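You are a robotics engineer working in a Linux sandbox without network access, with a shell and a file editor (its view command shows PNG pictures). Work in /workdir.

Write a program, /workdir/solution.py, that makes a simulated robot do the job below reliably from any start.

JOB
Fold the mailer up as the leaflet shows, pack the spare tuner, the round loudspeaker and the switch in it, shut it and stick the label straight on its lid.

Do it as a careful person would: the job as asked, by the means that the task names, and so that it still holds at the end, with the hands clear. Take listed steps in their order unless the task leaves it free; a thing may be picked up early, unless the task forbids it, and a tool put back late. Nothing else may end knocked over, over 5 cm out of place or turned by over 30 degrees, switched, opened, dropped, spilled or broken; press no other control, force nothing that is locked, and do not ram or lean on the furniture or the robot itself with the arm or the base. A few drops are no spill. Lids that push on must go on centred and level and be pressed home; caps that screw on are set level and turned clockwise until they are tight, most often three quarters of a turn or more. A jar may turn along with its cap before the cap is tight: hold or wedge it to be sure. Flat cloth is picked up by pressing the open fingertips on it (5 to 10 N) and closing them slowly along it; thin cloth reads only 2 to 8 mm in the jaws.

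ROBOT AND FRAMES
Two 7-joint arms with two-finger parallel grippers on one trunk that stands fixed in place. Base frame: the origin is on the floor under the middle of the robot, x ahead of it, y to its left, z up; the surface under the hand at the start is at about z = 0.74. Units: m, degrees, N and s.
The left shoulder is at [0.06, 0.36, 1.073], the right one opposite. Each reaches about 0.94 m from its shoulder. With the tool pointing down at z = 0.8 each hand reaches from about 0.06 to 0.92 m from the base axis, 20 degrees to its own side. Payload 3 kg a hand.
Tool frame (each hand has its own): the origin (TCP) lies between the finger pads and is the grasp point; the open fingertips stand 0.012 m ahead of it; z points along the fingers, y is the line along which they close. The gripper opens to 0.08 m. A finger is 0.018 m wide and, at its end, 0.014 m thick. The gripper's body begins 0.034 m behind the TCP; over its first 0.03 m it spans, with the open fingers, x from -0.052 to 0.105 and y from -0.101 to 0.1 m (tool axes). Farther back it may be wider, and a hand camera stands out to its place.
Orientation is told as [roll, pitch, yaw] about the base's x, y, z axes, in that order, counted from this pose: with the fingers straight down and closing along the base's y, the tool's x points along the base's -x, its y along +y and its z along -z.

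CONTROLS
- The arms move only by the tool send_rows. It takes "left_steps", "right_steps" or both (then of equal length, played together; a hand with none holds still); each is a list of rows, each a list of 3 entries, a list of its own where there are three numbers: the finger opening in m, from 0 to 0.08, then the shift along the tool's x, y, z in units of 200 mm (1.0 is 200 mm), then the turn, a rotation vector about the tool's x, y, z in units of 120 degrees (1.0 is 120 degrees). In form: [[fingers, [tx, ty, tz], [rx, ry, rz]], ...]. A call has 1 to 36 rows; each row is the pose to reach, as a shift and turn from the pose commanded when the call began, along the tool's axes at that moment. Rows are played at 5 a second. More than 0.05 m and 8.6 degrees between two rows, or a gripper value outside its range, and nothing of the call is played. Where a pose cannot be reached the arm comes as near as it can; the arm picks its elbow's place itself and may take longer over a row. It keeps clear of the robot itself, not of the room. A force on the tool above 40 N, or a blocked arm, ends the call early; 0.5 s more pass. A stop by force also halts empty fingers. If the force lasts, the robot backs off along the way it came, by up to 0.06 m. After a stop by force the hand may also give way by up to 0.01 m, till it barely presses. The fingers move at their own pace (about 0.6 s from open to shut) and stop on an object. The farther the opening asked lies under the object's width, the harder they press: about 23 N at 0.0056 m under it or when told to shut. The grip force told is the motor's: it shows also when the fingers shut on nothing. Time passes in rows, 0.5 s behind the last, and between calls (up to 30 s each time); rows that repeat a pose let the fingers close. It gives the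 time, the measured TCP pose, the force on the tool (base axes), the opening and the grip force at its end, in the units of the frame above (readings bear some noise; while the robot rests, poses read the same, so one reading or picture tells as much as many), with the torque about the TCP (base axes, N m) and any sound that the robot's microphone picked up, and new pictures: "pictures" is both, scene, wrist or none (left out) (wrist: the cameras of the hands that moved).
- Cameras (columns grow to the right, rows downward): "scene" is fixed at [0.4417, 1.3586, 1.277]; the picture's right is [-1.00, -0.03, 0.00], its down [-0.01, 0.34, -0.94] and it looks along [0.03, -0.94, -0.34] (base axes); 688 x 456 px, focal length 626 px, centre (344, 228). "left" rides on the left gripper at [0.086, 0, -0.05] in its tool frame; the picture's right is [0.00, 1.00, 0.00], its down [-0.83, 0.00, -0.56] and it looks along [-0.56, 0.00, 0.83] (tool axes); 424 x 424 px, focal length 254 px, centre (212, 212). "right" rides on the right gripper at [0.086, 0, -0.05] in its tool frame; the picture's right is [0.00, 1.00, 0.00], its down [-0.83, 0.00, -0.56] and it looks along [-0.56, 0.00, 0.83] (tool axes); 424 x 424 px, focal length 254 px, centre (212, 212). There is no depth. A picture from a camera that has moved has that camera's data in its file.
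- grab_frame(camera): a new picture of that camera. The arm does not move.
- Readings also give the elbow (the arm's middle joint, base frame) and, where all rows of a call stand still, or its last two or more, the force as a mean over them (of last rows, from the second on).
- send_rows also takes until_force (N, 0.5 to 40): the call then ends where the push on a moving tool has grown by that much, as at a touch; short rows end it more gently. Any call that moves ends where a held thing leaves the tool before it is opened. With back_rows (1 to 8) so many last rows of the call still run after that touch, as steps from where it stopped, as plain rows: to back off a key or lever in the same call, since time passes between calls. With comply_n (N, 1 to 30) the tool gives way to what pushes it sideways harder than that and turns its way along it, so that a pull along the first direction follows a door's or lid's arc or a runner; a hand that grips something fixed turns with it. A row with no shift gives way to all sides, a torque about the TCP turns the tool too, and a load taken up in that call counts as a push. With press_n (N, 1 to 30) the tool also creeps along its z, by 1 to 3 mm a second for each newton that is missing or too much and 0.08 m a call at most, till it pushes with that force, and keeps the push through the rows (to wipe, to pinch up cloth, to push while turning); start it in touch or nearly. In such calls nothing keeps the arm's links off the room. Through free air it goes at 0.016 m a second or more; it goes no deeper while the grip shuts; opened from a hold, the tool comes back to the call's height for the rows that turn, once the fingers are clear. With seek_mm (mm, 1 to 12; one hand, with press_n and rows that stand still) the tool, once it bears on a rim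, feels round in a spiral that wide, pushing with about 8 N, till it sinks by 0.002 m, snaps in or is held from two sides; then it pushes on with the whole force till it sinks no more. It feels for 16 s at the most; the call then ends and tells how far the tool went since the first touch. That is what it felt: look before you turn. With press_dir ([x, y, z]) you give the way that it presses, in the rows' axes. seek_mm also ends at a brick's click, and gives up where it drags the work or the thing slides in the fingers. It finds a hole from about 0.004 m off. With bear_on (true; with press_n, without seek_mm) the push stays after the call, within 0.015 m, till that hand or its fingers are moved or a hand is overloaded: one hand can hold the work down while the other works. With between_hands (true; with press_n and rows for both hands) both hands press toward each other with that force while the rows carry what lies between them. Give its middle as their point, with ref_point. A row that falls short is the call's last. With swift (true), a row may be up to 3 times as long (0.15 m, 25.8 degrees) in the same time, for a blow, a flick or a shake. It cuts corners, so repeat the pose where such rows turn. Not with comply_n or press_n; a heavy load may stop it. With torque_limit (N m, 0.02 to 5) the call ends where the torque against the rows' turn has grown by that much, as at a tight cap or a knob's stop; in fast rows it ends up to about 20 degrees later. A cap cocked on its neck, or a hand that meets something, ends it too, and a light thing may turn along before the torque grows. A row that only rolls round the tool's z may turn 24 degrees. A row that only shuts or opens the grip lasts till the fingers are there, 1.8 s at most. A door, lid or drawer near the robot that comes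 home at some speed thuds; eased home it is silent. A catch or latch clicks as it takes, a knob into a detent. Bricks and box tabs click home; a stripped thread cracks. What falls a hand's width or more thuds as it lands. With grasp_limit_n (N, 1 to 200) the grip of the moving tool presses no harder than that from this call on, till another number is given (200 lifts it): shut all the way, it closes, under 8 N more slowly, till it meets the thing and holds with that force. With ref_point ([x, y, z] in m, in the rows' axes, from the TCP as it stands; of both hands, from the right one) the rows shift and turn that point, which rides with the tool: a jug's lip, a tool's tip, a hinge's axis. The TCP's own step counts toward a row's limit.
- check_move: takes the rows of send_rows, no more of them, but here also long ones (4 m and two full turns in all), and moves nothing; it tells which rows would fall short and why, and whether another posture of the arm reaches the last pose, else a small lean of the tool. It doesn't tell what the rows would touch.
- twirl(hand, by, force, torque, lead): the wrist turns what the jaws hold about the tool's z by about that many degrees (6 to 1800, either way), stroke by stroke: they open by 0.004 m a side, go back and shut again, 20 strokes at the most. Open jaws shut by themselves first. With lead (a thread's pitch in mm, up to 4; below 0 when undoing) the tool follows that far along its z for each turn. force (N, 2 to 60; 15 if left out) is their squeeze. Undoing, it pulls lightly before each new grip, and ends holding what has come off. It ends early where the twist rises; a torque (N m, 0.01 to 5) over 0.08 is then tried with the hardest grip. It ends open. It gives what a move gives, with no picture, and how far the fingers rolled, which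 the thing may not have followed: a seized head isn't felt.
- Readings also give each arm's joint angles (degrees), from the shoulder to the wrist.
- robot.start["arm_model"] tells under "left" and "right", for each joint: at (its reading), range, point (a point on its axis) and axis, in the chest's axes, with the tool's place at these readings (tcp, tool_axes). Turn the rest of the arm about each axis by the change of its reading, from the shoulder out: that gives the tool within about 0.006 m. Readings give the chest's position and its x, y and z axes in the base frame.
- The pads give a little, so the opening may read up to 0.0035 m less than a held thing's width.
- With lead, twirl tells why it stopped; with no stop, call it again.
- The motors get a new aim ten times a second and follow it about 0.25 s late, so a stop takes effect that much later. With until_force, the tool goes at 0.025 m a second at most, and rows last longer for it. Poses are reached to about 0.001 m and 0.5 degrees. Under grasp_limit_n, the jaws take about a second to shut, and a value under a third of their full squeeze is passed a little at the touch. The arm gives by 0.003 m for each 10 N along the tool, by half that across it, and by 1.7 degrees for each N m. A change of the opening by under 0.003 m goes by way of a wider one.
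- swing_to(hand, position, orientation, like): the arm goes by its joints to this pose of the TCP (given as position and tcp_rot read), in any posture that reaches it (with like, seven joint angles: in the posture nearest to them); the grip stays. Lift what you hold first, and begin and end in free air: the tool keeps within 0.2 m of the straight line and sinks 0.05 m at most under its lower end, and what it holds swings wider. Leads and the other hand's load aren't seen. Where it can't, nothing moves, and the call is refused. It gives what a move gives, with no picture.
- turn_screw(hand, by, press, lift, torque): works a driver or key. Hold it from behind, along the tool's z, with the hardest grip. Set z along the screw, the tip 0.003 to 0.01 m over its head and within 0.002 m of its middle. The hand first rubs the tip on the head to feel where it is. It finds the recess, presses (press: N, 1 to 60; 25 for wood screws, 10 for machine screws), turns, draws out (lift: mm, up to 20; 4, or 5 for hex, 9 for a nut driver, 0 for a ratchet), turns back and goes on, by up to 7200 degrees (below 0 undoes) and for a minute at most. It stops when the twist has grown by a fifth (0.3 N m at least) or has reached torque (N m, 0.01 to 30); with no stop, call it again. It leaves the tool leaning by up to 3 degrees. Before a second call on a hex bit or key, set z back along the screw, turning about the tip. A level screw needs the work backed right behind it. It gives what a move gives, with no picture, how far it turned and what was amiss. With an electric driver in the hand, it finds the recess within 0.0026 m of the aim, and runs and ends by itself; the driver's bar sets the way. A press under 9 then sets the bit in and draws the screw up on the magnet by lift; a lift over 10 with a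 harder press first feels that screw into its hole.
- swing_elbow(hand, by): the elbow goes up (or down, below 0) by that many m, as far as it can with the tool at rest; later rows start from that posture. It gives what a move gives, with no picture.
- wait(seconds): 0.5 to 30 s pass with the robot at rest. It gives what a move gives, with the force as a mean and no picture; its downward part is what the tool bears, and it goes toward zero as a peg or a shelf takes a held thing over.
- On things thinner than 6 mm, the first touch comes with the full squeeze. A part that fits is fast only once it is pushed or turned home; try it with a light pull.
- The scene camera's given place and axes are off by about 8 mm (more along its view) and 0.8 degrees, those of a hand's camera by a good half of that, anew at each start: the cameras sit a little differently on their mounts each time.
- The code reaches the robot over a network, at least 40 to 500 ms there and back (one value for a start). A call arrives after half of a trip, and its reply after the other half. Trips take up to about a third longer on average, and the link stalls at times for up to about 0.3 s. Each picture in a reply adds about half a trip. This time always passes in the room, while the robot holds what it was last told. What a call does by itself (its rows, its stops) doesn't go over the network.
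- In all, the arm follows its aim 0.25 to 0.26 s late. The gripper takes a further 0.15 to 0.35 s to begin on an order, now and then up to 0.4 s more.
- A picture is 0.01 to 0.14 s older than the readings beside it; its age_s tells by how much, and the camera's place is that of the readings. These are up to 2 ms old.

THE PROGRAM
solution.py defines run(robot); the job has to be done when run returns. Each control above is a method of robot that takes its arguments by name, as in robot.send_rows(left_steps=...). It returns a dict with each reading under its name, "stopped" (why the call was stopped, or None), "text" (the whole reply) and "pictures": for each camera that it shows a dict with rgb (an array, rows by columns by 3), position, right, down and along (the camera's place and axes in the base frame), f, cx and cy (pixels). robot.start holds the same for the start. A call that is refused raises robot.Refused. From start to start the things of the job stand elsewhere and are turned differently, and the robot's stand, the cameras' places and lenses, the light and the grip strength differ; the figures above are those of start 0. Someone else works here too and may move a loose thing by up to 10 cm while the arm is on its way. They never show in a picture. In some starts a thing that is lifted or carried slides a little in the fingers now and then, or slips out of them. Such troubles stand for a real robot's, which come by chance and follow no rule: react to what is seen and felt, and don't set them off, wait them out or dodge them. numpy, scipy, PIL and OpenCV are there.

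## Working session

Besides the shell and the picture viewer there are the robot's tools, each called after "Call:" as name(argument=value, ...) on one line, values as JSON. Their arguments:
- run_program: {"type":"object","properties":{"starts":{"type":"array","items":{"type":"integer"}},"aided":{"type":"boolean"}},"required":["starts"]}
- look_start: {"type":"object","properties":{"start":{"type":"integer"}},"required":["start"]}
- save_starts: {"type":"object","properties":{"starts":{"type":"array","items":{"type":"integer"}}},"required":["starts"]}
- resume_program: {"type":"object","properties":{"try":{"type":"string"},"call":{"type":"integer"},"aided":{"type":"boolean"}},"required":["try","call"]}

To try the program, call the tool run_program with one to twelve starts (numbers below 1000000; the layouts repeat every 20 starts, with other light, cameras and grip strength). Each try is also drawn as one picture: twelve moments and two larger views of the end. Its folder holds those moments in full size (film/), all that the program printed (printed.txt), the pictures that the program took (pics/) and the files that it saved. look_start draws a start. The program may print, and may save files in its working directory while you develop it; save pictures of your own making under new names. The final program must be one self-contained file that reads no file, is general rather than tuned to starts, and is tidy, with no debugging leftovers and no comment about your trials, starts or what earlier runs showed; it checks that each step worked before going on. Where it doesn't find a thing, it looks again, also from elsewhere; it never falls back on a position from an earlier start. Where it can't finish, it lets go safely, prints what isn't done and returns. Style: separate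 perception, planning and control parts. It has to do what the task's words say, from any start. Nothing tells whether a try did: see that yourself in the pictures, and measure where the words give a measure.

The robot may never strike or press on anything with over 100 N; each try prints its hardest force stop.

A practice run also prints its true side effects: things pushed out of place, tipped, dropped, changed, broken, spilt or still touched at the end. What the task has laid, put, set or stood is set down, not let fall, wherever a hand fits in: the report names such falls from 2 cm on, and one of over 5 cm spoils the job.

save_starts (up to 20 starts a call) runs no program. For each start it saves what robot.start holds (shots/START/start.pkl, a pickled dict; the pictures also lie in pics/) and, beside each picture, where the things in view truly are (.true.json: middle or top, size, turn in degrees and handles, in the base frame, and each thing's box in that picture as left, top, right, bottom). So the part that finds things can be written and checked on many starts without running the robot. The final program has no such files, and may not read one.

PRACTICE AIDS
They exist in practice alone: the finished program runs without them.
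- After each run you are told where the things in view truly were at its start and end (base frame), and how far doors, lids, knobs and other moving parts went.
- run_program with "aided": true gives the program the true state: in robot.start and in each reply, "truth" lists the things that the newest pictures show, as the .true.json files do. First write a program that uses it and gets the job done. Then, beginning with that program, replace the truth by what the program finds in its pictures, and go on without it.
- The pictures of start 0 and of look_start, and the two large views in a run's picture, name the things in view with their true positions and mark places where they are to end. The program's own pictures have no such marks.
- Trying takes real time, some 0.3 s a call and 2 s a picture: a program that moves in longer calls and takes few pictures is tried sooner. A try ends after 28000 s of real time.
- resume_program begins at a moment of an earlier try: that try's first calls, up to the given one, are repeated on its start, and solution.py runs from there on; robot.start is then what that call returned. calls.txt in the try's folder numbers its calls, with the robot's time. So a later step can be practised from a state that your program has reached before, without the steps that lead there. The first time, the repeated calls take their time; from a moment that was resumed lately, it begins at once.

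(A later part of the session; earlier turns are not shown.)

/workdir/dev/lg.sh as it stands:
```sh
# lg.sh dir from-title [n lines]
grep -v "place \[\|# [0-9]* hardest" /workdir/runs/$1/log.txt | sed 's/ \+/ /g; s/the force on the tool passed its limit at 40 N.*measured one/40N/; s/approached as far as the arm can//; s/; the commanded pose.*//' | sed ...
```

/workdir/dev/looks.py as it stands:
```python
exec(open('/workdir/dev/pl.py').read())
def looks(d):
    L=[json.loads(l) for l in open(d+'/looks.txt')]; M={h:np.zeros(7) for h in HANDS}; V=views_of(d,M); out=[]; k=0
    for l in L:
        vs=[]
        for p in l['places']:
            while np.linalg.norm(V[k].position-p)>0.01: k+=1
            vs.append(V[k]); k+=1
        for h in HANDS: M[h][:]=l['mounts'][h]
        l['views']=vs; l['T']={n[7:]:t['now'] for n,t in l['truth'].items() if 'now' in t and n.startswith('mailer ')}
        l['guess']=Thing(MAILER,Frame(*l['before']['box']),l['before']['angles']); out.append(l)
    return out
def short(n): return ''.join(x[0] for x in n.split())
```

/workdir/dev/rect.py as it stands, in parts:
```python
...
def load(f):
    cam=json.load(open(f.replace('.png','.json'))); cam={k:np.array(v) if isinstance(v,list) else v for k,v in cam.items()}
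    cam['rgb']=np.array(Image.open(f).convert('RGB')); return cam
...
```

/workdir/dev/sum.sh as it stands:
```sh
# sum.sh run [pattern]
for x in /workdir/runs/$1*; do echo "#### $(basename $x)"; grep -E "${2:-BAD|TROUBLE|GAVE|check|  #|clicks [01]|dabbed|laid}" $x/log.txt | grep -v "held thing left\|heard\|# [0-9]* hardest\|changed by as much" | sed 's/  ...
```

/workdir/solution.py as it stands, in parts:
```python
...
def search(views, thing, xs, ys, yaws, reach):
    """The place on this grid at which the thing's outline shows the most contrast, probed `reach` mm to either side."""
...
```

Call:
run_program(starts=[16,1,3,13], aided=true)

```text
start 16: the program ran to its end; ended at 1784 s after 728 calls; force stops 2, the hardest at 40 N; side effects: none; picture: runs/076_start16/film.png
truly, at the start (base frame, m): mailer middle [0.436, -0.097, 0.741], turned -15.0 degrees; spare tuner middle [0.423, 0.311, 0.753], turned -158.0 degrees; mailer inside top [0.437, -0.093, 0.743], turned -15.0 degrees; round loudspeaker middle [0.495, 0.346, 0.757], turned 112.0 degrees; switch middle [0.569, 0.377, 0.755], turned 112.0 degrees; label middle [0.436, -0.42, 0.815], turned -99.0 degrees; mailer right outer wall middle [0.553, -0.127, 0.741], turned to -0.0 degrees (shut 90.0, open 0.0); mailer right wall top middle [0.583, -0.135, 0.741], turned to 0.0 degrees (shut 90.0, open 0.0); mailer right front ear middle [0.525, -0.203, 0.741], turned to -0.0 degrees (shut 90.0, open 0.0); mailer right inner wall middle [0.612, -0.143, 0.741], turned to 0.0 degrees (shut 90.0, open 0.0); mailer right back ear middle [0.566, -0.048, 0.741], turned to 0.0 degrees (shut 90.0, open 0.0); mailer front wall middle [0.415, -0.175, 0.741], turned to 0.0 degrees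 (shut 90.0, open 0.0); mailer back wall middle [0.456, -0.018, 0.741], turned to -0.0 degrees (shut 90.0, open 0.0); order board middle [0.495, 0.346, 0.743], turned 112.0 degrees; mailer right lid wing middle [0.575, 0.033, 0.741], turned to 0.0 degrees (shut 90.0, open 0.0); mailer tuck flap middle [0.496, 0.132, 0.741], turned to -0.0 degrees (shut 90.0, open 0.0)
truly, at the end (base frame, m): label middle [0.573, 0.097, 0.796], turned -82.0 degrees; mailer lid middle [0.573, 0.118, 0.794], turned to 91.9 degrees (shut 90.0, open 0.0); mailer right wall top middle [0.589, 0.029, 0.796], turned to 91.4 degrees (shut 90.0, open 0.0); mailer left wall top middle [0.555, 0.206, 0.796], turned to 91.3 degrees (shut 90.0, open 0.0); mailer right lid wing middle [0.588, 0.039, 0.774], turned to 95.9 degrees (shut 90.0, open 0.0); mailer back wall middle [0.625, 0.127, 0.769], turned to 90.7 degrees (shut 90.0, open 0.0); mailer front wall middle [0.519, 0.107, 0.769], turned to 88.9 degrees (shut 90.0, open 0.0); mailer tuck flap middle [0.523, 0.108, 0.768], turned to 87.5 degrees (shut 90.0, open 0.0); mailer right inner wall middle [0.588, 0.033, 0.769], turned to 87.9 degrees (shut 90.0, open 0.0); mailer right outer wall middle [0.59, 0.026, 0.769], turned to 89.5 degrees (shut 90.0, open 0.0); mailer left inner wall middle [0.556, 0.202, 0.769], turned to 88.0 degrees (shut 90.0, open 0.0); mailer left outer wall middle [0.555, 0.209, 0.769], turned to 89.5 degrees (shut 90.0, open 0.0); mailer left front ear middle [0.525, 0.2, 0.768], turned to 89.5 degrees (shut 90.0, open 0.0); label feeder middle [0.453, -0.337, 0.777], turned -94.0 degrees; mailer leaflet middle [0.832, -0.035, 0.873], turned -91.0 degrees; order board middle [0.495, 0.346, 0.743], turned 112.0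 degrees
truly, parts that move: mailer right outer wall turns from 90 (shut) to 0 (open) degrees: -0 at the start, -0 to 90.6 on the way, 89.5 at the end; mailer right wall top turns from 90 (shut) to 0 (open) degrees: 0 at the start, 0 to 94 on the way, 91.4 at the end; mailer right front ear turns from 90 (shut) to 0 (open) degrees: -0 at the start, -10.5 to 159.9 on the way, 89.5 at the end; mailer right inner wall turns from 90 (shut) to 0 (open) degrees: 0 at the start, 0 to 113.2 on the way, 87.9 at the end; mailer right back ear turns from 90 (shut) to 0 (open) degrees: 0 at the start, -1.2 to 159.5 on the way, 89.5 at the end; mailer front wall turns from 90 (shut) to 0 (open) degrees: 0 at the start, 0 to 141.4 on the way, 88.9 at the end; mailer back wall turns from 90 (shut) to 0 (open) degrees: -0 at the start, -0.1 to 91.4 on the way, 90.7 at the end; mailer right lid wing turns from 90 (shut) to 0 (open) degrees: 0 at the start, 0 to 162 on the way, 95.9 at the end
pack the switch: stopped in row 7 (left hand): the force on the tool changed by as much as was asked; the commanded pose now lies on the row's line, as far along as the tool got

start 1: the program ran to its end; ended at 1502 s after 657 calls; force stops 0; side effects: none; picture: runs/076_start1/film.png
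truly, at the start (base frame, m): mailer middle [0.544, -0.058, 0.741], turned 39.0 degrees; spare tuner middle [0.648, 0.411, 0.753], turned 26.0 degrees; mailer inside top [0.542, -0.055, 0.743], turned 39.0 degrees; round loudspeaker middle [0.578, 0.372, 0.757], turned -64.0 degrees; switch middle [0.507, 0.337, 0.755], turned -64.0 degrees; label middle [0.497, -0.402, 0.815], turned -76.0 degrees; mailer front wall middle [0.595, -0.121, 0.741], turned to 0.0 degrees (shut 90.0, open 0.0); mailer left front ear middle [0.506, -0.191, 0.741], turned to -0.0 degrees (shut 90.0, open 0.0); mailer left outer wall middle [0.45, -0.134, 0.741], turned to -0.0 degrees (shut 90.0, open 0.0); mailer right front ear middle [0.682, -0.049, 0.741], turned to -0.0 degrees (shut 90.0, open 0.0); mailer left wall top middle [0.426, -0.153, 0.741], turned to 0.0 degrees (shut 90.0, open 0.0); mailer leaflet middle [0.833, -0.058, 0.873], turned -95.0 degrees; order board middle [0.578, 0.372, 0.743], turned -64.0 degrees; mailer left inner wall middle [0.402, -0.172, 0.741], turned to 0.0 degrees (shut 90.0, open 0.0); mailer right outer wall middle [0.639, 0.018, 0.741], turned to -0.0 degrees (shut 90.0, open 0.0); mailer back wall middle [0.493, 0.005, 0.741], turned to -0.0 degrees (shut 90.0, open 0.0)
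truly, at the end (base frame, m): label middle [0.569, 0.109, 0.796], turned -93.0 degrees; mailer lid middle [0.577, 0.119, 0.794], turned to 92.2 degrees (shut 90.0, open 0.0); mailer right wall top middle [0.563, 0.03, 0.796], turned to 90.9 degrees (shut 90.0, open 0.0); mailer left wall top middle [0.588, 0.208, 0.797], turned to 90.2 degrees (shut 90.0, open 0.0); mailer back wall middle [0.628, 0.112, 0.769], turned to 90.3 degrees (shut 90.0, open 0.0); mailer right lid wing middle [0.566, 0.041, 0.774], turned to 98.3 degrees (shut 90.0, open 0.0); mailer tuck flap middle [0.526, 0.126, 0.768], turned to 87.2 degrees (shut 90.0, open 0.0); mailer front wall middle [0.522, 0.127, 0.769], turned to 88.5 degrees (shut 90.0, open 0.0); mailer right inner wall middle [0.564, 0.034, 0.769], turned to 88.4 degrees (shut 90.0, open 0.0); mailer right outer wall middle [0.563, 0.026, 0.769], turned to 89.5 degrees (shut 90.0, open 0.0); mailer right front ear middle [0.532, 0.034, 0.768], turned to 89.4 degrees (shut 90.0, open 0.0); mailer left inner wall middle [0.588, 0.205, 0.769], turned to 89.1 degrees (shut 90.0, open 0.0); mailer left outer wall middle [0.589, 0.212, 0.769], turned to 89.5 degrees (shut 90.0, open 0.0); mailer left front ear middle [0.558, 0.213, 0.768], turned to 89.4 degrees (shut 90.0, open 0.0); label feeder middle [0.54, -0.391, 0.777], turned -76.0 degrees; mailer leaflet middle [0.833, -0.058, 0.873], turned -95.0 degrees
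truly, parts that move: mailer front wall turns from 90 (shut) to 0 (open) degrees: 0 at the start, 0 to 140.2 on the way, 88.5 at the end; mailer left front ear turns from 90 (shut) to 0 (open) degrees: -0 at the start, -8.1 to 162.4 on the way, 89.4 at the end; mailer left outer wall turns from 90 (shut) to 0 (open) degrees: -0 at the start, -0 to 90.5 on the way, 89.5 at the end; mailer right front ear turns from 90 (shut) to 0 (open) degrees: -0 at the start, -0.9 to 162.3 on the way, 89.4 at the end; mailer left wall top turns from 90 (shut) to 0 (open) degrees: 0 at the start, -0.2 to 98.9 on the way, 90.2 at the end; mailer left inner wall turns from 90 (shut) to 0 (open) degrees: 0 at the start, 0 to 99.8 on the way, 89.1 at the end; mailer right outer wall turns from 90 (shut) to 0 (open) degrees: -0 at the start, -0 to 90.5 on the way, 89.5 at the end; mailer back wall turns from 90 (shut) to 0 (open) degrees: -0 at the start, -0.1 to 91.3 on the way, 90.3 at the end
not done: the label sticks 5 degrees askew

start 3: the program ran to its end; ended at 1706 s after 731 calls; force stops 2, the hardest at 40 N; side effects: none; picture: runs/076_start3/film.png
truly, at the start (base frame, m): mailer middle [0.407, -0.033, 0.742], turned -119.0 degrees; spare tuner middle [0.458, 0.212, 0.753], turned -71.0 degrees; mailer inside top [0.411, -0.035, 0.743], turned -119.0 degrees; round loudspeaker middle [0.429, 0.287, 0.757], turned -161.0 degrees; switch middle [0.402, 0.362, 0.755], turned -161.0 degrees; label middle [0.396, -0.409, 0.815], turned -117.0 degrees; order board middle [0.429, 0.287, 0.743], turned -161.0 degrees; mailer right lid wing middle [0.5, -0.2, 0.742], turned to 0.0 degrees (shut 90.0, open 0.0); mailer lid middle [0.548, -0.11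, 0.742], turned to -0.0 degrees (shut 90.0, open 0.0); mailer tuck flap middle [0.615, -0.146, 0.742], turned to 0.0 degrees (shut 90.0, open 0.0); mailer right back ear middle [0.423, -0.171, 0.742], turned to -0.0 degrees (shut 90.0, open 0.0); mailer leaflet middle [0.768, -0.146, 0.873], turned -99.0 degrees; mailer left inner wall middle [0.495, 0.127, 0.742], turned to 0.0 degrees (shut 90.0, open 0.0); mailer back wall middle [0.479, -0.072, 0.742], turned to -0.0 degrees (shut 90.0, open 0.0); mailer left wall top middle [0.48, 0.1, 0.742], turned to 0.0 degrees (shut 90.0, open 0.0); mailer left lid wing middle [0.598, -0.021, 0.742], turned to 0.0 degrees (shut 90.0, open 0.0)
truly, at the end (base frame, m): mailer middle [0.514, 0.013, 0.741], turned -89.0 degrees; label middle [0.509, -0.002, 0.796], turned -89.0 degrees; mailer lid middle [0.514, 0.013, 0.794], turned to 91.6 degrees (shut 90.0, open 0.0); mailer right wall top middle [0.515, -0.077, 0.796], turned to 91.2 degrees (shut 90.0, open 0.0); mailer left wall top middle [0.512, 0.103, 0.796], turned to 91.2 degrees (shut 90.0, open 0.0); mailer back wall middle [0.567, 0.014, 0.769], turned to 90.9 degrees (shut 90.0, open 0.0); mailer right lid wing middle [0.516, -0.068, 0.774], turned to 94.5 degrees (shut 90.0, open 0.0); mailer front wall middle [0.46, 0.012, 0.769], turned to 88.9 degrees (shut 90.0, open 0.0); mailer tuck flap middle [0.463, 0.012, 0.768], turned to 87.9 degrees (shut 90.0, open 0.0); mailer right inner wall middle [0.515, -0.074, 0.769], turned to 88.0 degrees (shut 90.0, open 0.0); mailer right outer wall middle [0.515, -0.081, 0.769], turned to 89.5 degrees (shut 90.0, open 0.0); mailer right front ear middle [0.485, -0.078, 0.768], turned to 89.5 degrees (shut 90.0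, open 0.0); mailer left inner wall middle [0.512, 0.099, 0.769], turned to 88.1 degrees (shut 90.0, open 0.0); mailer left outer wall middle [0.512, 0.106, 0.769], turned to 89.5 degrees (shut 90.0, open 0.0); mailer left front ear middle [0.482, 0.102, 0.768], turned to 89.5 degrees (shut 90.0, open 0.0); label feeder middle [0.436, -0.43, 0.777], turned -117.0 degrees
truly, parts that move: mailer right lid wing turns from 90 (shut) to 0 (open) degrees: 0 at the start, 0 to 160.6 on the way, 94.5 at the end; mailer lid turns from 90 (shut) to 0 (open) degrees: -0 at the start, -1.1 to 91.6 on the way, 91.6 at the end; mailer tuck flap turns from 90 (shut) to 0 (open) degrees: 0 at the start, 0 to 112.2 on the way, 87.9 at the end; mailer right back ear turns from 90 (shut) to 0 (open) degrees: -0 at the start, -1.2 to 158.9 on the way, 89.5 at the end; mailer left inner wall turns from 90 (shut) to 0 (open) degrees: 0 at the start, 0 to 100.1 on the way, 88.1 at the end; mailer back wall turns from 90 (shut) to 0 (open) degrees: -0 at the start, -0.1 to 91.4 on the way, 90.9 at the end; mailer left wall top turns from 90 (shut) to 0 (open) degrees: 0 at the start, -0.2 to 99.4 on the way, 91.2 at the end; mailer left lid wing turns from 90 (shut) to 0 (open) degrees: 0 at the start, 0 to 164.4 on the way, 96 at the end
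close the left side: not as it should be: left outer wall
pack the loudspeaker: the left hand does not hold the loudspeaker

start 13: the program ran to its end; ended at 1415 s after 608 calls; force stops 1, the hardest at 40 N; side effects: pc label is still touched; picture: runs/076_start13/film.png
truly, at the start (base frame, m): mailer middle [0.425, -0.06, 0.741], turned -32.0 degrees; spare tuner middle [0.539, 0.335, 0.753], turned 172.0 degrees; mailer inside top [0.427, -0.057, 0.743], turned -32.0 degrees; round loudspeaker middle [0.619, 0.328, 0.757], turned 82.0 degrees; switch middle [0.698, 0.318, 0.755], turned 82.0 degrees; label middle [0.48, -0.377, 0.815], turned -61.0 degrees; order board middle [0.619, 0.328, 0.743], turned 82.0 degrees; mailer right outer wall middle [0.528, -0.124, 0.741], turned to -0.0 degrees (shut 90.0, open 0.0); mailer right wall top middle [0.554, -0.14, 0.741], turned to 0.0 degrees (shut 90.0, open 0.0); mailer right front ear middle [0.48, -0.188, 0.741], turned to -0.0 degrees (shut 90.0, open 0.0); mailer right inner wall middle [0.58, -0.156, 0.741], turned to 0.0 degrees (shut 90.0, open 0.0); mailer right back ear middle [0.563, -0.052, 0.741], turned to 0.0 degrees (shut 90.0, open 0.0); mailer tuck flap middle [0.549, 0.141, 0.741], turned to -0.0 degrees (shut 90.0, open 0.0); mailer front wall middle [0.383, -0.129, 0.741], turned to 0.0 degrees (shut 90.0, open 0.0); mailer back wall middle [0.468, 0.009, 0.741], turned to -0.0 degrees (shut 90.0, open 0.0); mailer left lid wing middle [0.423, 0.13, 0.741], turned to 0.0 degrees (shut 90.0, open 0.0)
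truly, at the end (base frame, m): mailer middle [0.573, 0.12, 0.741], turned -79.0 degrees; spare tuner middle [0.554, 0.167, 0.75], turned 96.0 degrees; mailer inside top [0.577, 0.121, 0.743], turned -79.0 degrees; round loudspeaker middle [0.575, 0.116, 0.754], turned 93.0 degrees; switch middle [0.565, 0.068, 0.752], turned 9.0 degrees; label middle [0.527, -0.14, 1.312], turned -41.0 degrees; order board middle [0.619, 0.328, 0.743], turned 82.0 degrees; mailer left wall top middle [0.557, 0.209, 0.796], turned to 91.0 degrees (shut 90.0, open 0.0); mailer left outer wall middle [0.556, 0.212, 0.769], turned to 89.5 degrees (shut 90.0, open 0.0); mailer left lid wing middle [0.558, 0.201, 0.774], turned to 88.9 degrees (shut 90.0, open 0.0); mailer lid middle [0.573, 0.12, 0.794], turned to 91.2 degrees (shut 90.0, open 0.0)
truly, parts that move: mailer right outer wall turns from 90 (shut) to 0 (open) degrees: -0 at the start, -0 to 90.6 on the way, 89.5 at the end; mailer right wall top turns from 90 (shut) to 0 (open) degrees: 0 at the start, 0 to 93.6 on the way, 91.2 at the end; mailer right front ear turns from 90 (shut) to 0 (open) degrees: -0 at the start, -8.5 to 161.8 on the way, 89.4 at the end; mailer right inner wall turns from 90 (shut) to 0 (open) degrees: 0 at the start, 0 to 116.9 on the way, 88 at the end; mailer right back ear turns from 90 (shut) to 0 (open) degrees: 0 at the start, -1.2 to 160 on the way, 89.5 at the end; mailer tuck flap turns from 90 (shut) to 0 (open) degrees: -0 at the start, -0 to 110.8 on the way, 88.4 at the end; mailer front wall turns from 90 (shut) to 0 (open) degrees: 0 at the start, 0 to 140.4 on the way, 88.6 at the end; mailer back wall turns from 90 (shut) to 0 (open) degrees: -0 at the start, -0.1 to 91.4 on the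 way, 91.4 at the end
shut the lid: not as it should be: lid
shut the lid: the fingers missed the tuck flap
```

```bash
cd /workdir && N=8 W=130 sh dev/sum.sh 076; grep -h "held r.*rwt" runs/076*/log.txt | sed 's/.*F\[/F[/; s/g[0-9].*\(riw=[0-9]*\).*\(rwt=[0-9]*\).*/\1 \2/' | tr '\n' ';' | cut -c1-700
```

```text
#### 076_start1
 clicks 0
[556] 1273.8 laid [ 2.1 -28.1 22.8] F[-0. -0.3 0.2] g0.0 label [512.9 -5.7 19.5] 22 tilt 0 [0.815, 0.816]
[599] 1402.7 laid [ 2.8 -28.5 22.4] F[ 0.2 -0.4 0.3] g0.6 label [-5.6 -1.9 16.5] -0 tilt 25 [0.796, 0.829]
[651] 1495.2 dabbed [ 24.1 -24.3 48.1] F[-0.2 0.7 -0.4] g0.0 label [-3.2 -4.6 0.5] 5 tilt 3 [0.794, 0.798]
#### 076_start13
 # 40 stopped in row 3 (left hand): 40N
 clicks 0
TROUBLE the fingers missed the tuck flap [-13.3 -19. 0.2 141.5 0. 57.5 0.1] [ -4.5 43.5 52.9 112. -74.5 43. 83.2]
[569] 1340.7 laid [ 0.1 -28.2 23.1] F[ 0.3 -0.2 0.1] g0.0 label [ 458.1 -182.3 19.5] 19 tilt 0 [0.815, 0.816]
TROUBLE no hand reaches it [-13.3 -18.4 0. 140.9 0.3 57.4 -0.5] [ 70.1 -34.2 -60.1 142.4 136.2 -15.5 -77.7]
GAVE UP the right arm finds no way
#### 076_start16
 # 39 stopped in row 2 (right hand): 40N
 clicks 0
[587] 1343.0 laid [ 4.9 -26.3 20.9] F[-0.2 -0.2 0.4] g0.0 label [ 489.4 -235.5 19.5] -20 tilt 0 [0.815, 0.816]
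 # 602 stopped in row 1 (right hand): 40N
[667] 1679.6 laid [ 4.9 -26.3 20.7] F[-0.4 0.3 1.7] g0.5 label [ 9.9 -1.7 14.5] -2 tilt 16 [0.796, 0.823]
[722] 1777.4 dabbed [ 31.7 -26. 47.7] F[1.1 0.2 0.2] g0.1 label [ 7.6 -3.3 0.5] -3 tilt 3 [0.794, 0.798]
#### 076_start3
 # 40 stopped in row 4 (right hand): 40N
 # 43 stopped in row 5 (right hand): 40N
 clicks 0
TROUBLE the left hand does not hold the loudspeaker [-79.1 57.2 63.6 149.5 -82.6 39.5 -43.1] [ 3.9 -23.5 1. 145.5 0.7 57.9 -0.5]
[641] 1528.7 laid [ -4.1 -26.8 20.7] F[-0.1 0.3 -0.4] g0.0 label [ 406.8 -122.3 19.5] -28 tilt 0 [0.815, 0.816]
[673] 1602.3 laid [ -4.1 -26.9 21.2] F[-0.2 0.2 0.1] g0.4 label [-0.8 -4.2 13.5] 0 tilt 16 [0.797, 0.821]
[725] 1698.2 dabbed [ 25.4 -28.1 48.3] F[ 0.6 -0.1 0.1] g0.0 label [ 1.2 -4.3 0.5] 0 tilt 3 [0.794, 0.797]
F[2.4 -4.7 23. ] riw=91 rwt=89;F[1.3 -5.1 22.9] riw=87 rwt=94;F[1.4 -7.2 27.9] riw=87 rwt=94;F[2.4 -7.2 26.7] riw=87 rwt=94;F[-0.7 -5.2 22.1] riw=94 rwt=87;F[1.1 -6. 22.5] riw=87 rwt=94;F[1.9 -7.4 29.1] riw=87 rwt=94;F[2. -5.9 26.3] riw=87 rwt=94;F[3.5 -3.3 20.9] riw=90 rwt=90;F[4.1 -5.5 21.6] riw=90 rwt=90;F[0.4 -7.6 27.3] riw=86 rwt=94;F[2.8 -7.5 26.3] riw=86 rwt=94;F[-0.8 -6.1 20.1] riw=94 rwt=86;F[4.3 -4.2 20.9] riw=93 rwt=88;F[2.9 -5.1 25.7] riw=86 rwt=94;F[5.8 -5.4 27.7] riw=86 rwt=94;
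```

```bash
cd /workdir && for s in 16 1 13; do echo "## $s"; W=135 sh dev/lg.sh 076_start$s 'stick the' 70 | sed '/== press/,$d' | grep -v "split\|pressed\|held thing" | uniq | sed 's/ it found no way.*//' | head -17; done; W=120 sh dev/lg.sh 076_start13 'shut the' 24 | sed 's/ [lr][a-z]*[ewt]=[89][0-9]//g' | cut -c1-10 >/dev/null; grep -A26 "== shut" runs/076_start13/log.txt | grep -v posture | tr -s ' ' | sed 's/ [lr]\(fe\|be\|iw\|ow\|wt\)=[0-9]*//g; s/ g[0-9.]* / /g; s/ [rl]:\[[^]]*\]//g' | cut -c1-130 | head -18
```

```text
## 16
== stick the label on call 578 clock 1319.3
 label grips [(10.3, 'right', 56, -50), (10.4, 'right', 54, 0.1), (10.6, 'right', 54, -0.1), (13.8, 'right', 56, 50), (16.6, 'left', 56
[587] 1343.0 laid [ 4.9 -26.3 20.9] F[-0.2 -0.2 0.4] g0.0 label [ 489.4 -235.5 19.5] -20 tilt 0 [0.815, 0.816]
 posture right [-15. -18. 4. 154. 81. 53. 12.] strain 5.1 [0.6 0. 0. 0.1 0. 0. 0. 4.3 0.1 0. ]
 # 602 stopped in row 1 (right hand): 40N
[604] 1373.8 gripped [ 4. -20.4 12.8] F[-1.8 2. 11.8] g0.5 label [0.5 0.1 9. ] -1 tilt 0 [0.815, 0.834]
[606] 1376.4 pull [ 3.2 -22.6 15.7] F[ 0.2 5.9 -13.7] g0.5 label [-0.2 -2. 12. ] -1 tilt 1 [0.817, 0.837]
[657] 1661.0 waited [ 3.8 -23.8 17.9] F[ 0.2 -2. -8.5] g0.5 label [ 2.8 -1.6 12. ] 0 tilt 1 [0.817, 0.837]
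[659] 1665.5 up [ 3.6 -23. 67.7] F[ -0.6 3.4 -14.7] g0.5 label [ 3.1 -3.6 50. ] 0 tilt 32 [0.844, 0.887]
[667] 1679.6 laid [ 4.9 -26.3 20.7] F[-0.4 0.3 1.7] g0.5 label [ 9.9 -1.7 14.5] -2 tilt 16 [0.796, 0.823]
[676] 1700.0 off [ 4.5 -51.7 40.9] F[-0. -0.1 0.1] g7.1 label [ 5.4 -3.9 0.5] -3 tilt 3 [0.794, 0.798]
 label at [ 5.5 -4.2 0. ] -2.4
## 1
== stick the label on call 547 clock 1251.1
 label grips [(4.2, 'right', 37, -30), (4.2, 'right', 46, -30), (4.5, 'right', 56, -30), (5.2, 'right', 44, -0.1), (6.1, 'right', 34, -
[556] 1273.8 laid [ 2.1 -28.1 22.8] F[-0. -0.3 0.2] g0.0 label [512.9 -5.7 19.5] 22 tilt 0 [0.815, 0.816]
[572] 1308.3 gripped [ 2.5 -25.8 11. ] F[-0.1 -1.8 -0.1] g0.6 label [-0.4 -0.5 7. ] -0 tilt 0 [0.815, 0.829]
[574] 1310.8 pull [ 1.9 -23.8 18.6] F[ 0.3 6.1 -14. ] g0.6 label [-1.1 0.7 13. ] -0 tilt 4 [0.82, 0.837]
[587] 1378.7 waited [ 2.9 -26.6 21.9] F[0. 0. 0.1] g0.6 label [-0.4 -0.5 12. ] -0 tilt 17 [0.815, 0.839]
[589] 1383.0 up [ 2.4 -27.4 71.5] F[ 0.2 0.5 -0.1] g0.6 label [-0.9 -2.4 56. ] -0 tilt 30 [0.852, 0.889]
 refused right
[599] 1402.7 laid [ 2.8 -28.5 22.4] F[ 0.2 -0.4 0.3] g0.6 label [-5.6 -1.9 16.5] -0 tilt 25 [0.796, 0.829]
[607] 1422.6 off [ 2.6 -53. 42.4] F[ 0. 0.1 -0.1] g6.7 label [-3.1 -5.5 1.5] 5 tilt 2 [0.796, 0.798]
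 label at [-3.5 -5.5 0. ] 5.0
## 13
== stick the label on call 560 clock 1315.7
 label grips [(5.1, 'right', 44, -0.1), (5.2, 'right', 46, -50), (5.2, 'right', 34, 0.1), (5.4, 'right', 34, -0.1), (5.4, 'right', 56, 
[569] 1340.7 laid [ 0.1 -28.2 23.1] F[ 0.3 -0.2 0.1] g0.0 label [ 458.1 -182.3 19.5] 19 tilt 0 [0.815, 0.816]
 posture right [ 69. -33. -62. 141. 146. -15. -89.] strain 2.4 [0.2 0.5 0. 0.2 0. 0. 0. 0. 1.2 0.2]
[585] 1375.5 gripped [ 0. -24. 12.7] F[-0.4 0.7 3.6] g0.6 label [-0.1 -0. 8. ] -0 tilt 0 [0.815, 0.831]
[587] 1378.1 pull [ -0.2 -25.4 17.8] F[ 0. 5.6 -13.9] g0.6 label [-0.2 -2.3 12. ] -0 tilt 2 [0.818, 0.836]
[592] 1401.3 waited [ 0.3 -26.5 21.3] F[ 0.1 -0. 0.1] g0.6 label [ 0.3 -1.4 12. ] -0 tilt 13 [0.815, 0.838]
[594] 1405.7 up [ 0.1 -26.9 71.5] F[-0.4 0.1 0.1] g0.6 label [ 0.1 -5.9 49. ] -0 tilt 50 [0.839, 0.89]
 refused right
TROUBLE no hand reaches it [-13.3 -18.4 0. 140.9 0.3 57.4 -0.5] [ 70.1 -34.2 -60.1 142.4 136.2 -15.5 -77.7]
 refused right
GAVE UP the right arm finds no way
== shut the lid call 511 clock 1223.5
 split right 3
[518] alone F[0.6 -1.3 2.9] | d(0.5,0.9,0.3) z-0 bw=90 fw=89 llw=88 l=34 rlw=96 tf=92
 split left 3
[524] (50, 114) F[-0.7 -3.7 -0.3] F[-0.1 3.2 5.5] | d(0.0,2.1,0.5) z-0 bw=91 fw=89 llw=88 l=46 rlw=96 tf=109
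[526] (62, 115) F[0.1 -3.7 -1.3] F[0.8 2.8 5.9] | d(0.2,2.4,0.9) z-0 bw=91 fw=89 llw=88 l=58 rlw=96 tf=111
[528] (68, 112) F[-0.2 -2.7 -1.1] F[0.2 1.3 4.5] | d(-0.0,3.1,0.6) z-0 bw=91 fw=89 llw=88 l=65 rlw=96 tf=108
[531] 84 F[1. 0.7 2.5] | d(0.0,2.7,0.9) z-0 bw=91 fw=89 llw=89 l=82 rlw=96 tf=96
[532] 90 F[-0.2 -1. 2.5] | d(0.1,2.2,0.8) z-0 bw=91 fw=89 llw=89 l=88 rlw=96 tf=91
[533] 94 F[-1.4 -1.5 4.8] | d(0.2,2.4,0.9) z-0 bw=91 fw=89 llw=89 l=91 rlw=96 tf=88
[545] LOCATED 0.74 d(0.7,-0.8,0.1) l=91/69
[551] alone F[-0.1 -0.2 -0.1] | d(0.7,-0.8,0.1) z-0 bw=91 fw=89 llw=89 l=91 rlw=96 tf=88
TROUBLE the fingers missed the tuck flap [-13.3 -19. 0.2 141.5 0. 57.5 0.1] [ -4.5 43.5 52.9 112. -74.5 43. 83.2]
[560] LOCATED 0.81 d(1.0,-1.1,0.2) l=91/82
== stick the label on call 560 clock 1315.7
 label grips [(5.1, 'right', 44, -0.1), (5.2, 'right', 46, -50), (5.2, 'right', 34, 0.1), (5.4, 'right', 34, -0.1), (5.4, 'right',
[569] 1340.7 laid [ 0.1 -28.2 23.1] F[ 0.3 -0.2 0.1] label [ 458.1 -182.3 19.5] 19 tilt 0 [0.815, 0.816]
[585] 1375.5 gripped [ 0. -24. 12.7] F[-0.4 0.7 3.6] label [-0.1 -0. 8. ] -0 tilt 0 [0.815, 0.831]
```

```bash
cd /workdir && cut -c1-200 dev/t2.py dev/t3.py; grep -l " pull \| peel" runs/*/log.txt | tr '\n' ' ' | sed 's/runs.//g; s/.log.txt//g'
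```

```text
def run(robot):
    job = begin(robot); job.survey(); A = job.arms
    lifter, x, azimuth = front_wall_grips(job.room, job.models, job.box)[0]
    holder, (near, hold) = OTHER[lifter], front_wall_holds(x, azimuth)
    job.park(lifter)
    path = [shifted(prise_pose(0, 60, x, azimuth), z=6), prise_pose(45, 50, x, azimuth)]
    job.enter(holder, [shifted(near, z=6)], partner=job.box.place(path)); job.enter(lifter, path)
    P = prise_pose(0, 60, x, azimuth); hand = lifter
    for up in (0.6, 1.0, 1.4, 1.8, 0.6, 1.0, 1.4, 1.0):
      try:
        if job.force(holder)[2] < 20:
            job.go({holder: shifted(near, z=6)}, speed=30); job.press(holder, near, 26)
        job.go({lifter: shifted(P, z=3)}, speed=20)
        job.go({lifter: shifted(P, z=up + 0.5)}, speed=5, rest=2)
        z0 = job.box.local(A.pose(hand))[2] - TIP
        job.shift(hand, y=3, z=up - z0, speed=5, rest=2); z1 = job.box.local(A.pose(hand))[2] - TIP
        job.shift(hand, y=4.5, speed=5, rest=2)
        for _ in range(6):
            missing = 19.5 + job.force(hand)[1]
            if missing < 1.5: break
            job.shift(hand, y=min(0.45 * missing, 3.5), speed=5, rest=2)
        job.report(f'up {up} z {z0:.1f} {z1:.1f}', lifter)
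        job.shift(hand, z=6, speed=14, rest=2)
        job.report(f'    lifted {true_angles()["front wall"]:.1f}', lifter)
        job.shift(hand, z=-4, speed=14)
      except Trouble as e: log(e)
      job.go({lifter: shifted(P, z=4)}, speed=20)
    job.retreat()
exec(open('/workdir/dev/looks.py').read())
m=json.loads(open('/workdir/runs/069_start5/marks.txt').readline()); B=Frame(*m['box']); print(m['edge'],m['box'])
for x in (40,28,55): print(B.to_base([(x+a,-122+b,0) for a in(-14,14) for b in (-8.6,8.6)])[:,0])
l=looks('/workdir/runs/069_start5')[0]; ims=[]
for v in l['views']:
    im=draw(v,[],2)
    for x in (40,28,55):
        p=v.project(B.to_base([(x-14,-130.6,0),(x+14,-130.6,0),(x+14,-113.4,0),(x-14,-113.4,0)])); cv2.polylines(im,[np.int32(2*p+.5)],True,(0,255,0),1)
    c=np.int32(2*p.mean(0)); ims.append(cv2.resize(cv2.copyMakeBorder(im,200,200,200,200,0)[c[1]+50:c[1]+350,c[0]+50:c[0]+350],None,fx=1.5,fy=1.5))
sheet(ims,2)
import pickle
R=pickle.load(open('/workdir/dev/rooms.pkl','rb')); print(type(R), list(R.items())[0] if isinstance(R,dict) else R[0])
054_start1 054_start11 054_start7 055_start16 069_start0 069_start1 072_start3 073_start4 073_start6 073_start7 074_start12 074_start16 074_start17 074_start2 075_start0 075_start11 075_start16 075_start8 076_start1 076_start13 076_start16 076_start3 
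```

```bash
cd /workdir && ls -d runs/05[0-6]* | tr '\n' ' '; grep -n "def run" -A32 runs/053*/solution.py | head -0; for r in $(ls -d runs/05[0-3]* | head -6); do echo "## $r"; grep -c . $r/log.txt; done 2>/dev/null | tr '\n' ' '; for f in runs/07[3456]*/log.txt; do a=$(grep " gripped \[" $f | tail -1 | tr -s ' '); b=$(grep " waited " $f | tail -1| tr -s ' '); g=$(grep "label grips" $f | tail -1 | cut -d, -f2-4| tr -d "' )"); [ -n "$a" ] && python - "$a" "$b" "$g" $f <<'E'
import sys,re
a,b,g,f=sys.argv[1:]; t=float(b.split()[1])-float(a.split()[1])
print(f[5:-8],g,'grip',re.search(r'F\[.*?\]',a)[0],'t',round(t),re.search(r'F\[.*?\]',b)[0])
E
done
```

```text
runs/050_start11 runs/051_start11 runs/052_start11 runs/053_start11 runs/054_start0 runs/054_start1 runs/054_start11 runs/054_start6 runs/054_start7 runs/054_start9 runs/055_start16 runs/056_start16 ## runs/050_start11 19 ## runs/051_start11 11 ## runs/052_start11 19 ## runs/053_start11 26 073_start4 left,34,-0.1 grip F[ 0.1 -1.7 -0.1] t 34 F[-0. -0. 0.1]
073_start6 right,56,-50 grip F[ 0.2 2.1 15.3] t 195 F[-0.1 0. 0.1]
073_start7 right,46,50 grip F[0.4 5.6 5.6] t 196 F[0.1 0. 0. ]
074_start12 right,56,-30 grip F[-3.7 2.4 17.4] t 164 F[0.2 0. 1.5]
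074_start16 right,56,62 grip F[ 0.7 -0.5 14.7] t 37 F[-0.1 0. -0. ]
074_start17 left,56,30 grip F[0.1 3.5 7. ] t 61 F[0.1 0. 0.1]
074_start2 left,56,50 grip F[-0.4 2.7 9.8] t 102 F[-0.1 -0. -0.1]
075_start0 left,54,0.1 grip F[0.3 4.3 5.3] t 47 F[ 0. -0. -0.5]
075_start11 right,34,0.1 grip F[-0.3 -1.9 0. ] t 47 F[ 0.1 -0.1 0. ]
075_start16 right,56,62 grip F[ 0.8 0.4 10.5] t 287 F[ 2.1 -4. -7.3]
075_start8 right,46,-30 grip F[-0.1 2.3 3.4] t 86 F[-0. -0. 0.1]
076_start1 right,37,-30 grip F[-0.1 -1.8 -0.1] t 70 F[0. 0. 0.1]
076_start13 right,44,-0.1 grip F[-0.4 0.7 3.6] t 26 F[ 0.1 -0. 0.1]
076_start16 right,56,-50 grip F[-1.8 2. 11.8] t 287 F[ 0.2 -2. -8.5]
076_start3 right,56,50 grip F[ 0.3 6.4 10.9] t 20 F[ 0.1 -0. -0.1]
```

```bash
cd /workdir && for r in 051 052 053; do echo "## $r"; tr -s ' ' < runs/${r}_start11/log.txt | grep -v posture | cut -c1-125 | tail -n +2 | head -14; done
```

```text
## 051
26 (60, 3) [ 3.1 -20.7 18.5] F [ -1.4 -1.1 -11.1] L [ 1.2 -2.9 24.5] g0.2 label [ 0. 0. 10.] -122.0 0 [0.815, 0.835] feeder 0
28 (60, 6) [ 3. -20.8 18.7] F [ -6. 2.2 -17.9] L [ 1.2 -3.5 25.4] g0.2 label [ 0. 0. 10.] -122.0 0 [0.815, 0.835] feeder 0
30 (60, 9) [ 2.7 -20.9 18.9] F [-10.1 7.1 -23.1] L [ 1.4 -3.1 25.3] g0.2 label [ 0. 0. 10.] -122.0 0 [0.815, 0.835] feeder 0
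33 (90, 0) [ 2. -10.6 22.5] F [-2.6 -5.3 2.8] L [ 1.4 -1.4 24.2] g0.2 label [ 0.8 0.5 11. ] -122.0 0 [0.815, 0.838] feeder 0
35 (90, 3) [ 2. -10.6 22.4] F [-4.1 -4.7 -2.2] L [ 1.5 -1.4 24.2] g0.2 label [ 0.8 0.5 11. ] -122.0 0 [0.815, 0.838] feeder 0
37 (90, 6) [ 2.1 -10.6 22.6] F [ -4.2 -4.5 -10.9] L [ 1.2 -1.6 24.6] g0.2 label [ 0.8 0.5 11. ] -122.0 0 [0.815, 0.838] feede
39 (90, 9) [ 2.2 -10.5 22.7] F [-10. -1.5 -19.9] L [ 2. -2. 25.] g0.2 label [ 0.8 0.5 11. ] -122.0 0 [0.815, 0.838] feeder 0
 # 41 the right forearm leant on something, up to 82 N | hardest press of base, trunk or arm so far: 80 N | stopped in row 14
TROUBLE stopped in row 14 (right hand): the arm was blocked (forearm on something outside); the commanded pose is now the mea
[44] trouble l:[101.3 108.2 89.3] F[-1.3 -0.6 4.2] g0.0 r:[143.6 56.5 95.8] F[ 4.9 -0. -0.2] g0.4 | d(-172.9,-23.7,10.1) z-0 
## 052
11 41 [ 50.1 -29. 2.2] F [-0.3 0. 0.2] g0.0 label [0. 0. 0.] -122.0 0 [0.815, 0.816] feeder [ 0.6 49.9 -38. ] -122.0 0
13 39.5 [ 49. -30.1 1.5] F [ 3.8 0.4 -0.2] g0.0 label [0. 0. 0.] -122.0 0 [0.814, 0.816] feeder [ 0.6 49.9 -38. ] -122.0 0
15 38.5 [ 48.9 -30.2 1.7] F [ 5.6 0.4 -0.4] g0.0 label [0. 0. 0.] -122.0 0 [0.815, 0.816] feeder [ 0.6 49.9 -38. ] -122.0 0
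17 37 [ 48.9 -30.2 1.6] F [ 7.7 -0.7 -0.1] g0.0 label [0. 0. 0.] -122.0 0 [0.815, 0.816] feeder [ 0.6 49.9 -38. ] -122.0 0
19 35.5 [ 48.8 -30.1 1.8] F [10.6 -1.1 -0.3] g0.0 label [0. 0. 0.] -122.0 0 [0.815, 0.816] feeder [ 0.6 49.9 -38. ] -122.0 0
21 33 [ 45.9 -30.8 1.2] F [10.8 -2.1 0.3] g0.0 label [-3.1 -0.7 0. ] -123.0 0 [0.814, 0.816] feeder [ -1.6 49.7 -38. ] -123.0
23 off [ 57.1 -29.7 3. ] F [-0.2 -0.1 -0.1] g0.0 label [-3.1 -0.7 1. ] -123.0 0 [0.815, 0.816] feeder [ -1.6 49.7 -38. ] -123
30 lifted [ -0.3 -27. 13.4] F [-0. 0.1 -0.2] g15.7 label [0. 0. 3.] -123.0 0 [0.815, 0.824] feeder [ 0.6 50.5 -39. ] -123.0 0
33 shut [ 0.5 -28.8 10.5] F [ 0.5 -2. -0.3] g0.4 label [0.8 0.5 5. ] -123.0 0 [0.815, 0.827] feeder [ 0.6 50.5 -39. ] -123.0 
35 2 [ 0.3 -27.8 12.3] F [ 1.3 -0.1 -3.7] g0.4 label [0.3 1.4 7. ] -123.0 1 [0.816, 0.829] feeder [ 0.6 50.5 -38. ] -124.0 1
37 4 [ -0. -27.9 13.2] F [ 1.3 1.7 -5.1] g0.4 label [0.3 1.4 7. ] -124.0 1 [0.817, 0.83] feeder [ 0.6 50.5 -37. ] -124.0 1
39 8 [ 0.1 -27.5 16.1] F [ 0.7 6. -13.7] g0.4 label [-0.3 2.2 10. ] -124.0 2 [0.819, 0.833] feeder [ 0.6 50.5 -36. ] -124.0 2
41 waited [ 0.6 -30.3 19.6] F [ 0. 0.5 -1.4] g0.4 label [ 0.5 -0.8 9. ] -123.0 14 [0.815, 0.836] feeder [ 0. 47.7 -39. ] -124
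43 waited [ 0.6 -30.3 19.6] F [-0. 0. -0.] g0.4 label [ 0.5 -0.8 9. ] -123.0 14 [0.815, 0.836] feeder [ 0. 47.7 -39. ] -124.0
## 053
14 18.8 shut [ -0. -28.4 11.2] F [ 0.1 -1.6 -0.2] g0.2 label [0. 0. 6.] -122.0 0 [0.815, 0.827] feeder 0
== shut call 14
16 20.3 2 [ 0.2 -27.9 12.2] F [-1.7 -2.3 -3.6] g0.2 label [0.8 0.5 7. ] -122.0 0 [0.816, 0.828] feeder 0
17 21.9 waited [ 0.3 -27.7 12.5] F [-1. -2.5 -3.5] g0.2
18 23.5 waited [ 0.4 -27.8 12.6] F [-0.6 -2.6 -3.5] g0.2
19 26.1 waited [ 0.6 -27.7 12.7] F [-0.2 -2.9 -3.3] g0.2
20 30.6 waited [ 0.4 -28. 12.7] F [ 0.1 -2.9 -3.3] g0.2
21 39.2 waited [ 0.5 -28. 12.7] F [ 0.2 -3.1 -3.3] g0.2
23 55.8 waited [ 0.4 -28. 12.7] F [ 0.4 -3.1 -3.3] g0.2 label [0.3 1.4 7. ] -122.0 1 [0.816, 0.828] feeder 1
25 57.2 4 [ 0.7 -27.6 13.9] F [-3.1 -0.2 -9.9] g0.2 label [0.3 1.4 8. ] -122.0 1 [0.817, 0.829] feeder 1
26 58.9 waited [ 0.9 -27.5 14.4] F [-1.2 -0. -9.9] g0.2
27 60.4 waited [ 0.7 -27.7 14.6] F [ 0.5 1.1 -10.7] g0.2
28 63.0 waited [ 0.7 -28.1 14.8] F [ -0.2 0.1 -10. ] g0.2
29 67.6 waited [ 0.6 -28.5 14.8] F [ 0.3 -1.1 -9.2] g0.2
```

```bash
cd /workdir && tr -s ' ' < runs/050_start11/log.txt | grep -v posture | cut -c1-110 | tail -n +3 | head -13; tr -s ' ' < runs/053_start11/log.txt | cut -c1-110 | tail -n +16 | head -11; python - <<'E'
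import json,glob
for f in glob.glob('/workdir/shots/11/**/*.true.json',recursive=True):
    d=json.load(open(f)); d=d if isinstance(d,list) else d.get('things',d)
    for t in d:
        if 'label' in t['name']: print(t)
    break
E
```

```text
[20] pressed l:[101.1 107.2 89.2] F[-0.2 -3.9 24.5] g0.0 | d(-172.9,-23.7,10.1) z-0 t0 
22 pressed [ 2.7 -28.4 11.2] F [ 0.6 -3. 0. ] L [ 1.9 -3.4 24.5] g0.2 label [0. 0. 6.] -122.0 0 [0.815, 0.827]
== shut call 22
24 2 [ 2.8 -28.3 11.4] F [-3.5 -1.9 -5.9] L [ 1.9 -3.1 24.4] g0.2 label [0. 0. 6.] -122.0 0 [0.815, 0.827] fee
26 4 [ 2.8 -28.2 11.6] F [ -2.4 -2.1 -10.5] L [ 1.6 -3.3 24.7] g0.2 label [0. 0. 6.] -122.0 0 [0.815, 0.828] f
28 6 [ 2.8 -28.4 11.9] F [ -5.5 -1.4 -14.6] L [ 1.1 -3.7 24.6] g0.2 label [0. 0. 6.] -122.0 0 [0.815, 0.828] f
30 7 [ 3.2 -28.2 12. ] F [ -5.5 -1.1 -16.9] L [ 1.3 -2.9 24.9] g0.2 label [0.8 0.5 6. ] -122.0 0 [0.815, 0.828
32 8 [ 3.9 -27.5 12.2] F [ -4.1 -0.6 -19.3] L [ 2.1 -2.3 24.7] g0.2 label [1.7 1.1 7. ] -121.0 0 [0.815, 0.828
34 9 [ 4. -27.2 12.5] F [ -4. 0. -20.9] L [ 2.5 -2.7 24.9] g0.4 label [1.7 1.1 7. ] -121.0 0 [0.815, 0.828] fe
36 10 [ 4.4 -27. 12.6] F [ -3.7 0.1 -21.9] L [ 2.6 -2.5 24.9] g0.4 label [1.7 1.1 7. ] -121.0 0 [0.815, 0.829]
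38 11 [ 4.7 -26. 13.5] F [ -6.1 2.3 -25.5] L [ 3.3 -1.4 25.5] g0.4 label [2. 2.4 8. ] -120.0 1 [0.816, 0.829] 
40 12 [ 4.9 -25.5 14.3] F [ -5.2 2.2 -30.8] L [ 3.6 -0.3 25.9] g0.5 label [2.9 3. 8. ] -120.0 1 [0.816, 0.83] 
42 13 [ 4.9 -25.6 14.3] F [ -4.7 2.3 -31.1] L [ 4.1 -0.6 25.8] g0.5 label [2.9 3. 8. ] -120.0 1 [0.816, 0.83] 
29 67.6 waited [ 0.6 -28.5 14.8] F [ 0.3 -1.1 -9.2] g0.2
30 76.1 waited [ 0.7 -28.7 15. ] F [-0.1 -2.2 -8.6] g0.2
32 92.7 waited [ 0.6 -28.9 15.2] F [ 0.1 -2.6 -8.2] g0.2 label [-0.5 0.8 9. ] -122.0 1 [0.817, 0.83] feeder 1
34 94.4 8 [ 1.2 -28.6 16.4] F [ -1.4 2.8 -11.7] g0.0 label [ 0.3 1.4 10. ] -122.0 2 [0.818, 0.832] feeder 2
35 96.0 waited [ 1.2 -29.1 16.3] F [ -0.5 2.8 -11.7] g0.4
36 97.6 waited [ 1.2 -29.2 16.3] F [ 0.5 2.2 -11.4] g0.4
37 100.2 waited [ 1. -29.3 16.4] F [ 0.4 2.2 -11.3] g0.4
38 104.8 waited [ 0.9 -29.4 16.5] F [ 0. 1.7 -11. ] g0.4
39 113.3 waited [ 0.1 -29.1 19.7] F [ -0.1 0.8 -10.3] g0.4
41 130.1 waited [ 0.9 -30.9 19. ] F [-0.1 0. 0. ] g0.4 label [0. 0. 9.] -122.0 11 [0.815, 0.833] feeder 0
== end call 41
{'name': 'label', 'centre': [0.557, -0.14, 0.815], 'size': [0.08, 0.066, 0.0], 'yaw': -122.0, 'tilt': 0, 'foot_top_z': [0.815, 0.816], 'box': [443, 224, 496, 233]}
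{'name': 'label feeder', 'centre': [0.599, -0.167, 0.777], 'size': [0.12, 0.118, 0.075], 'yaw': -122.0, 'tilt': 0, 'foot_top_z': [0.74, 0.815], 'box': [415, 217, 495, 269]}
```

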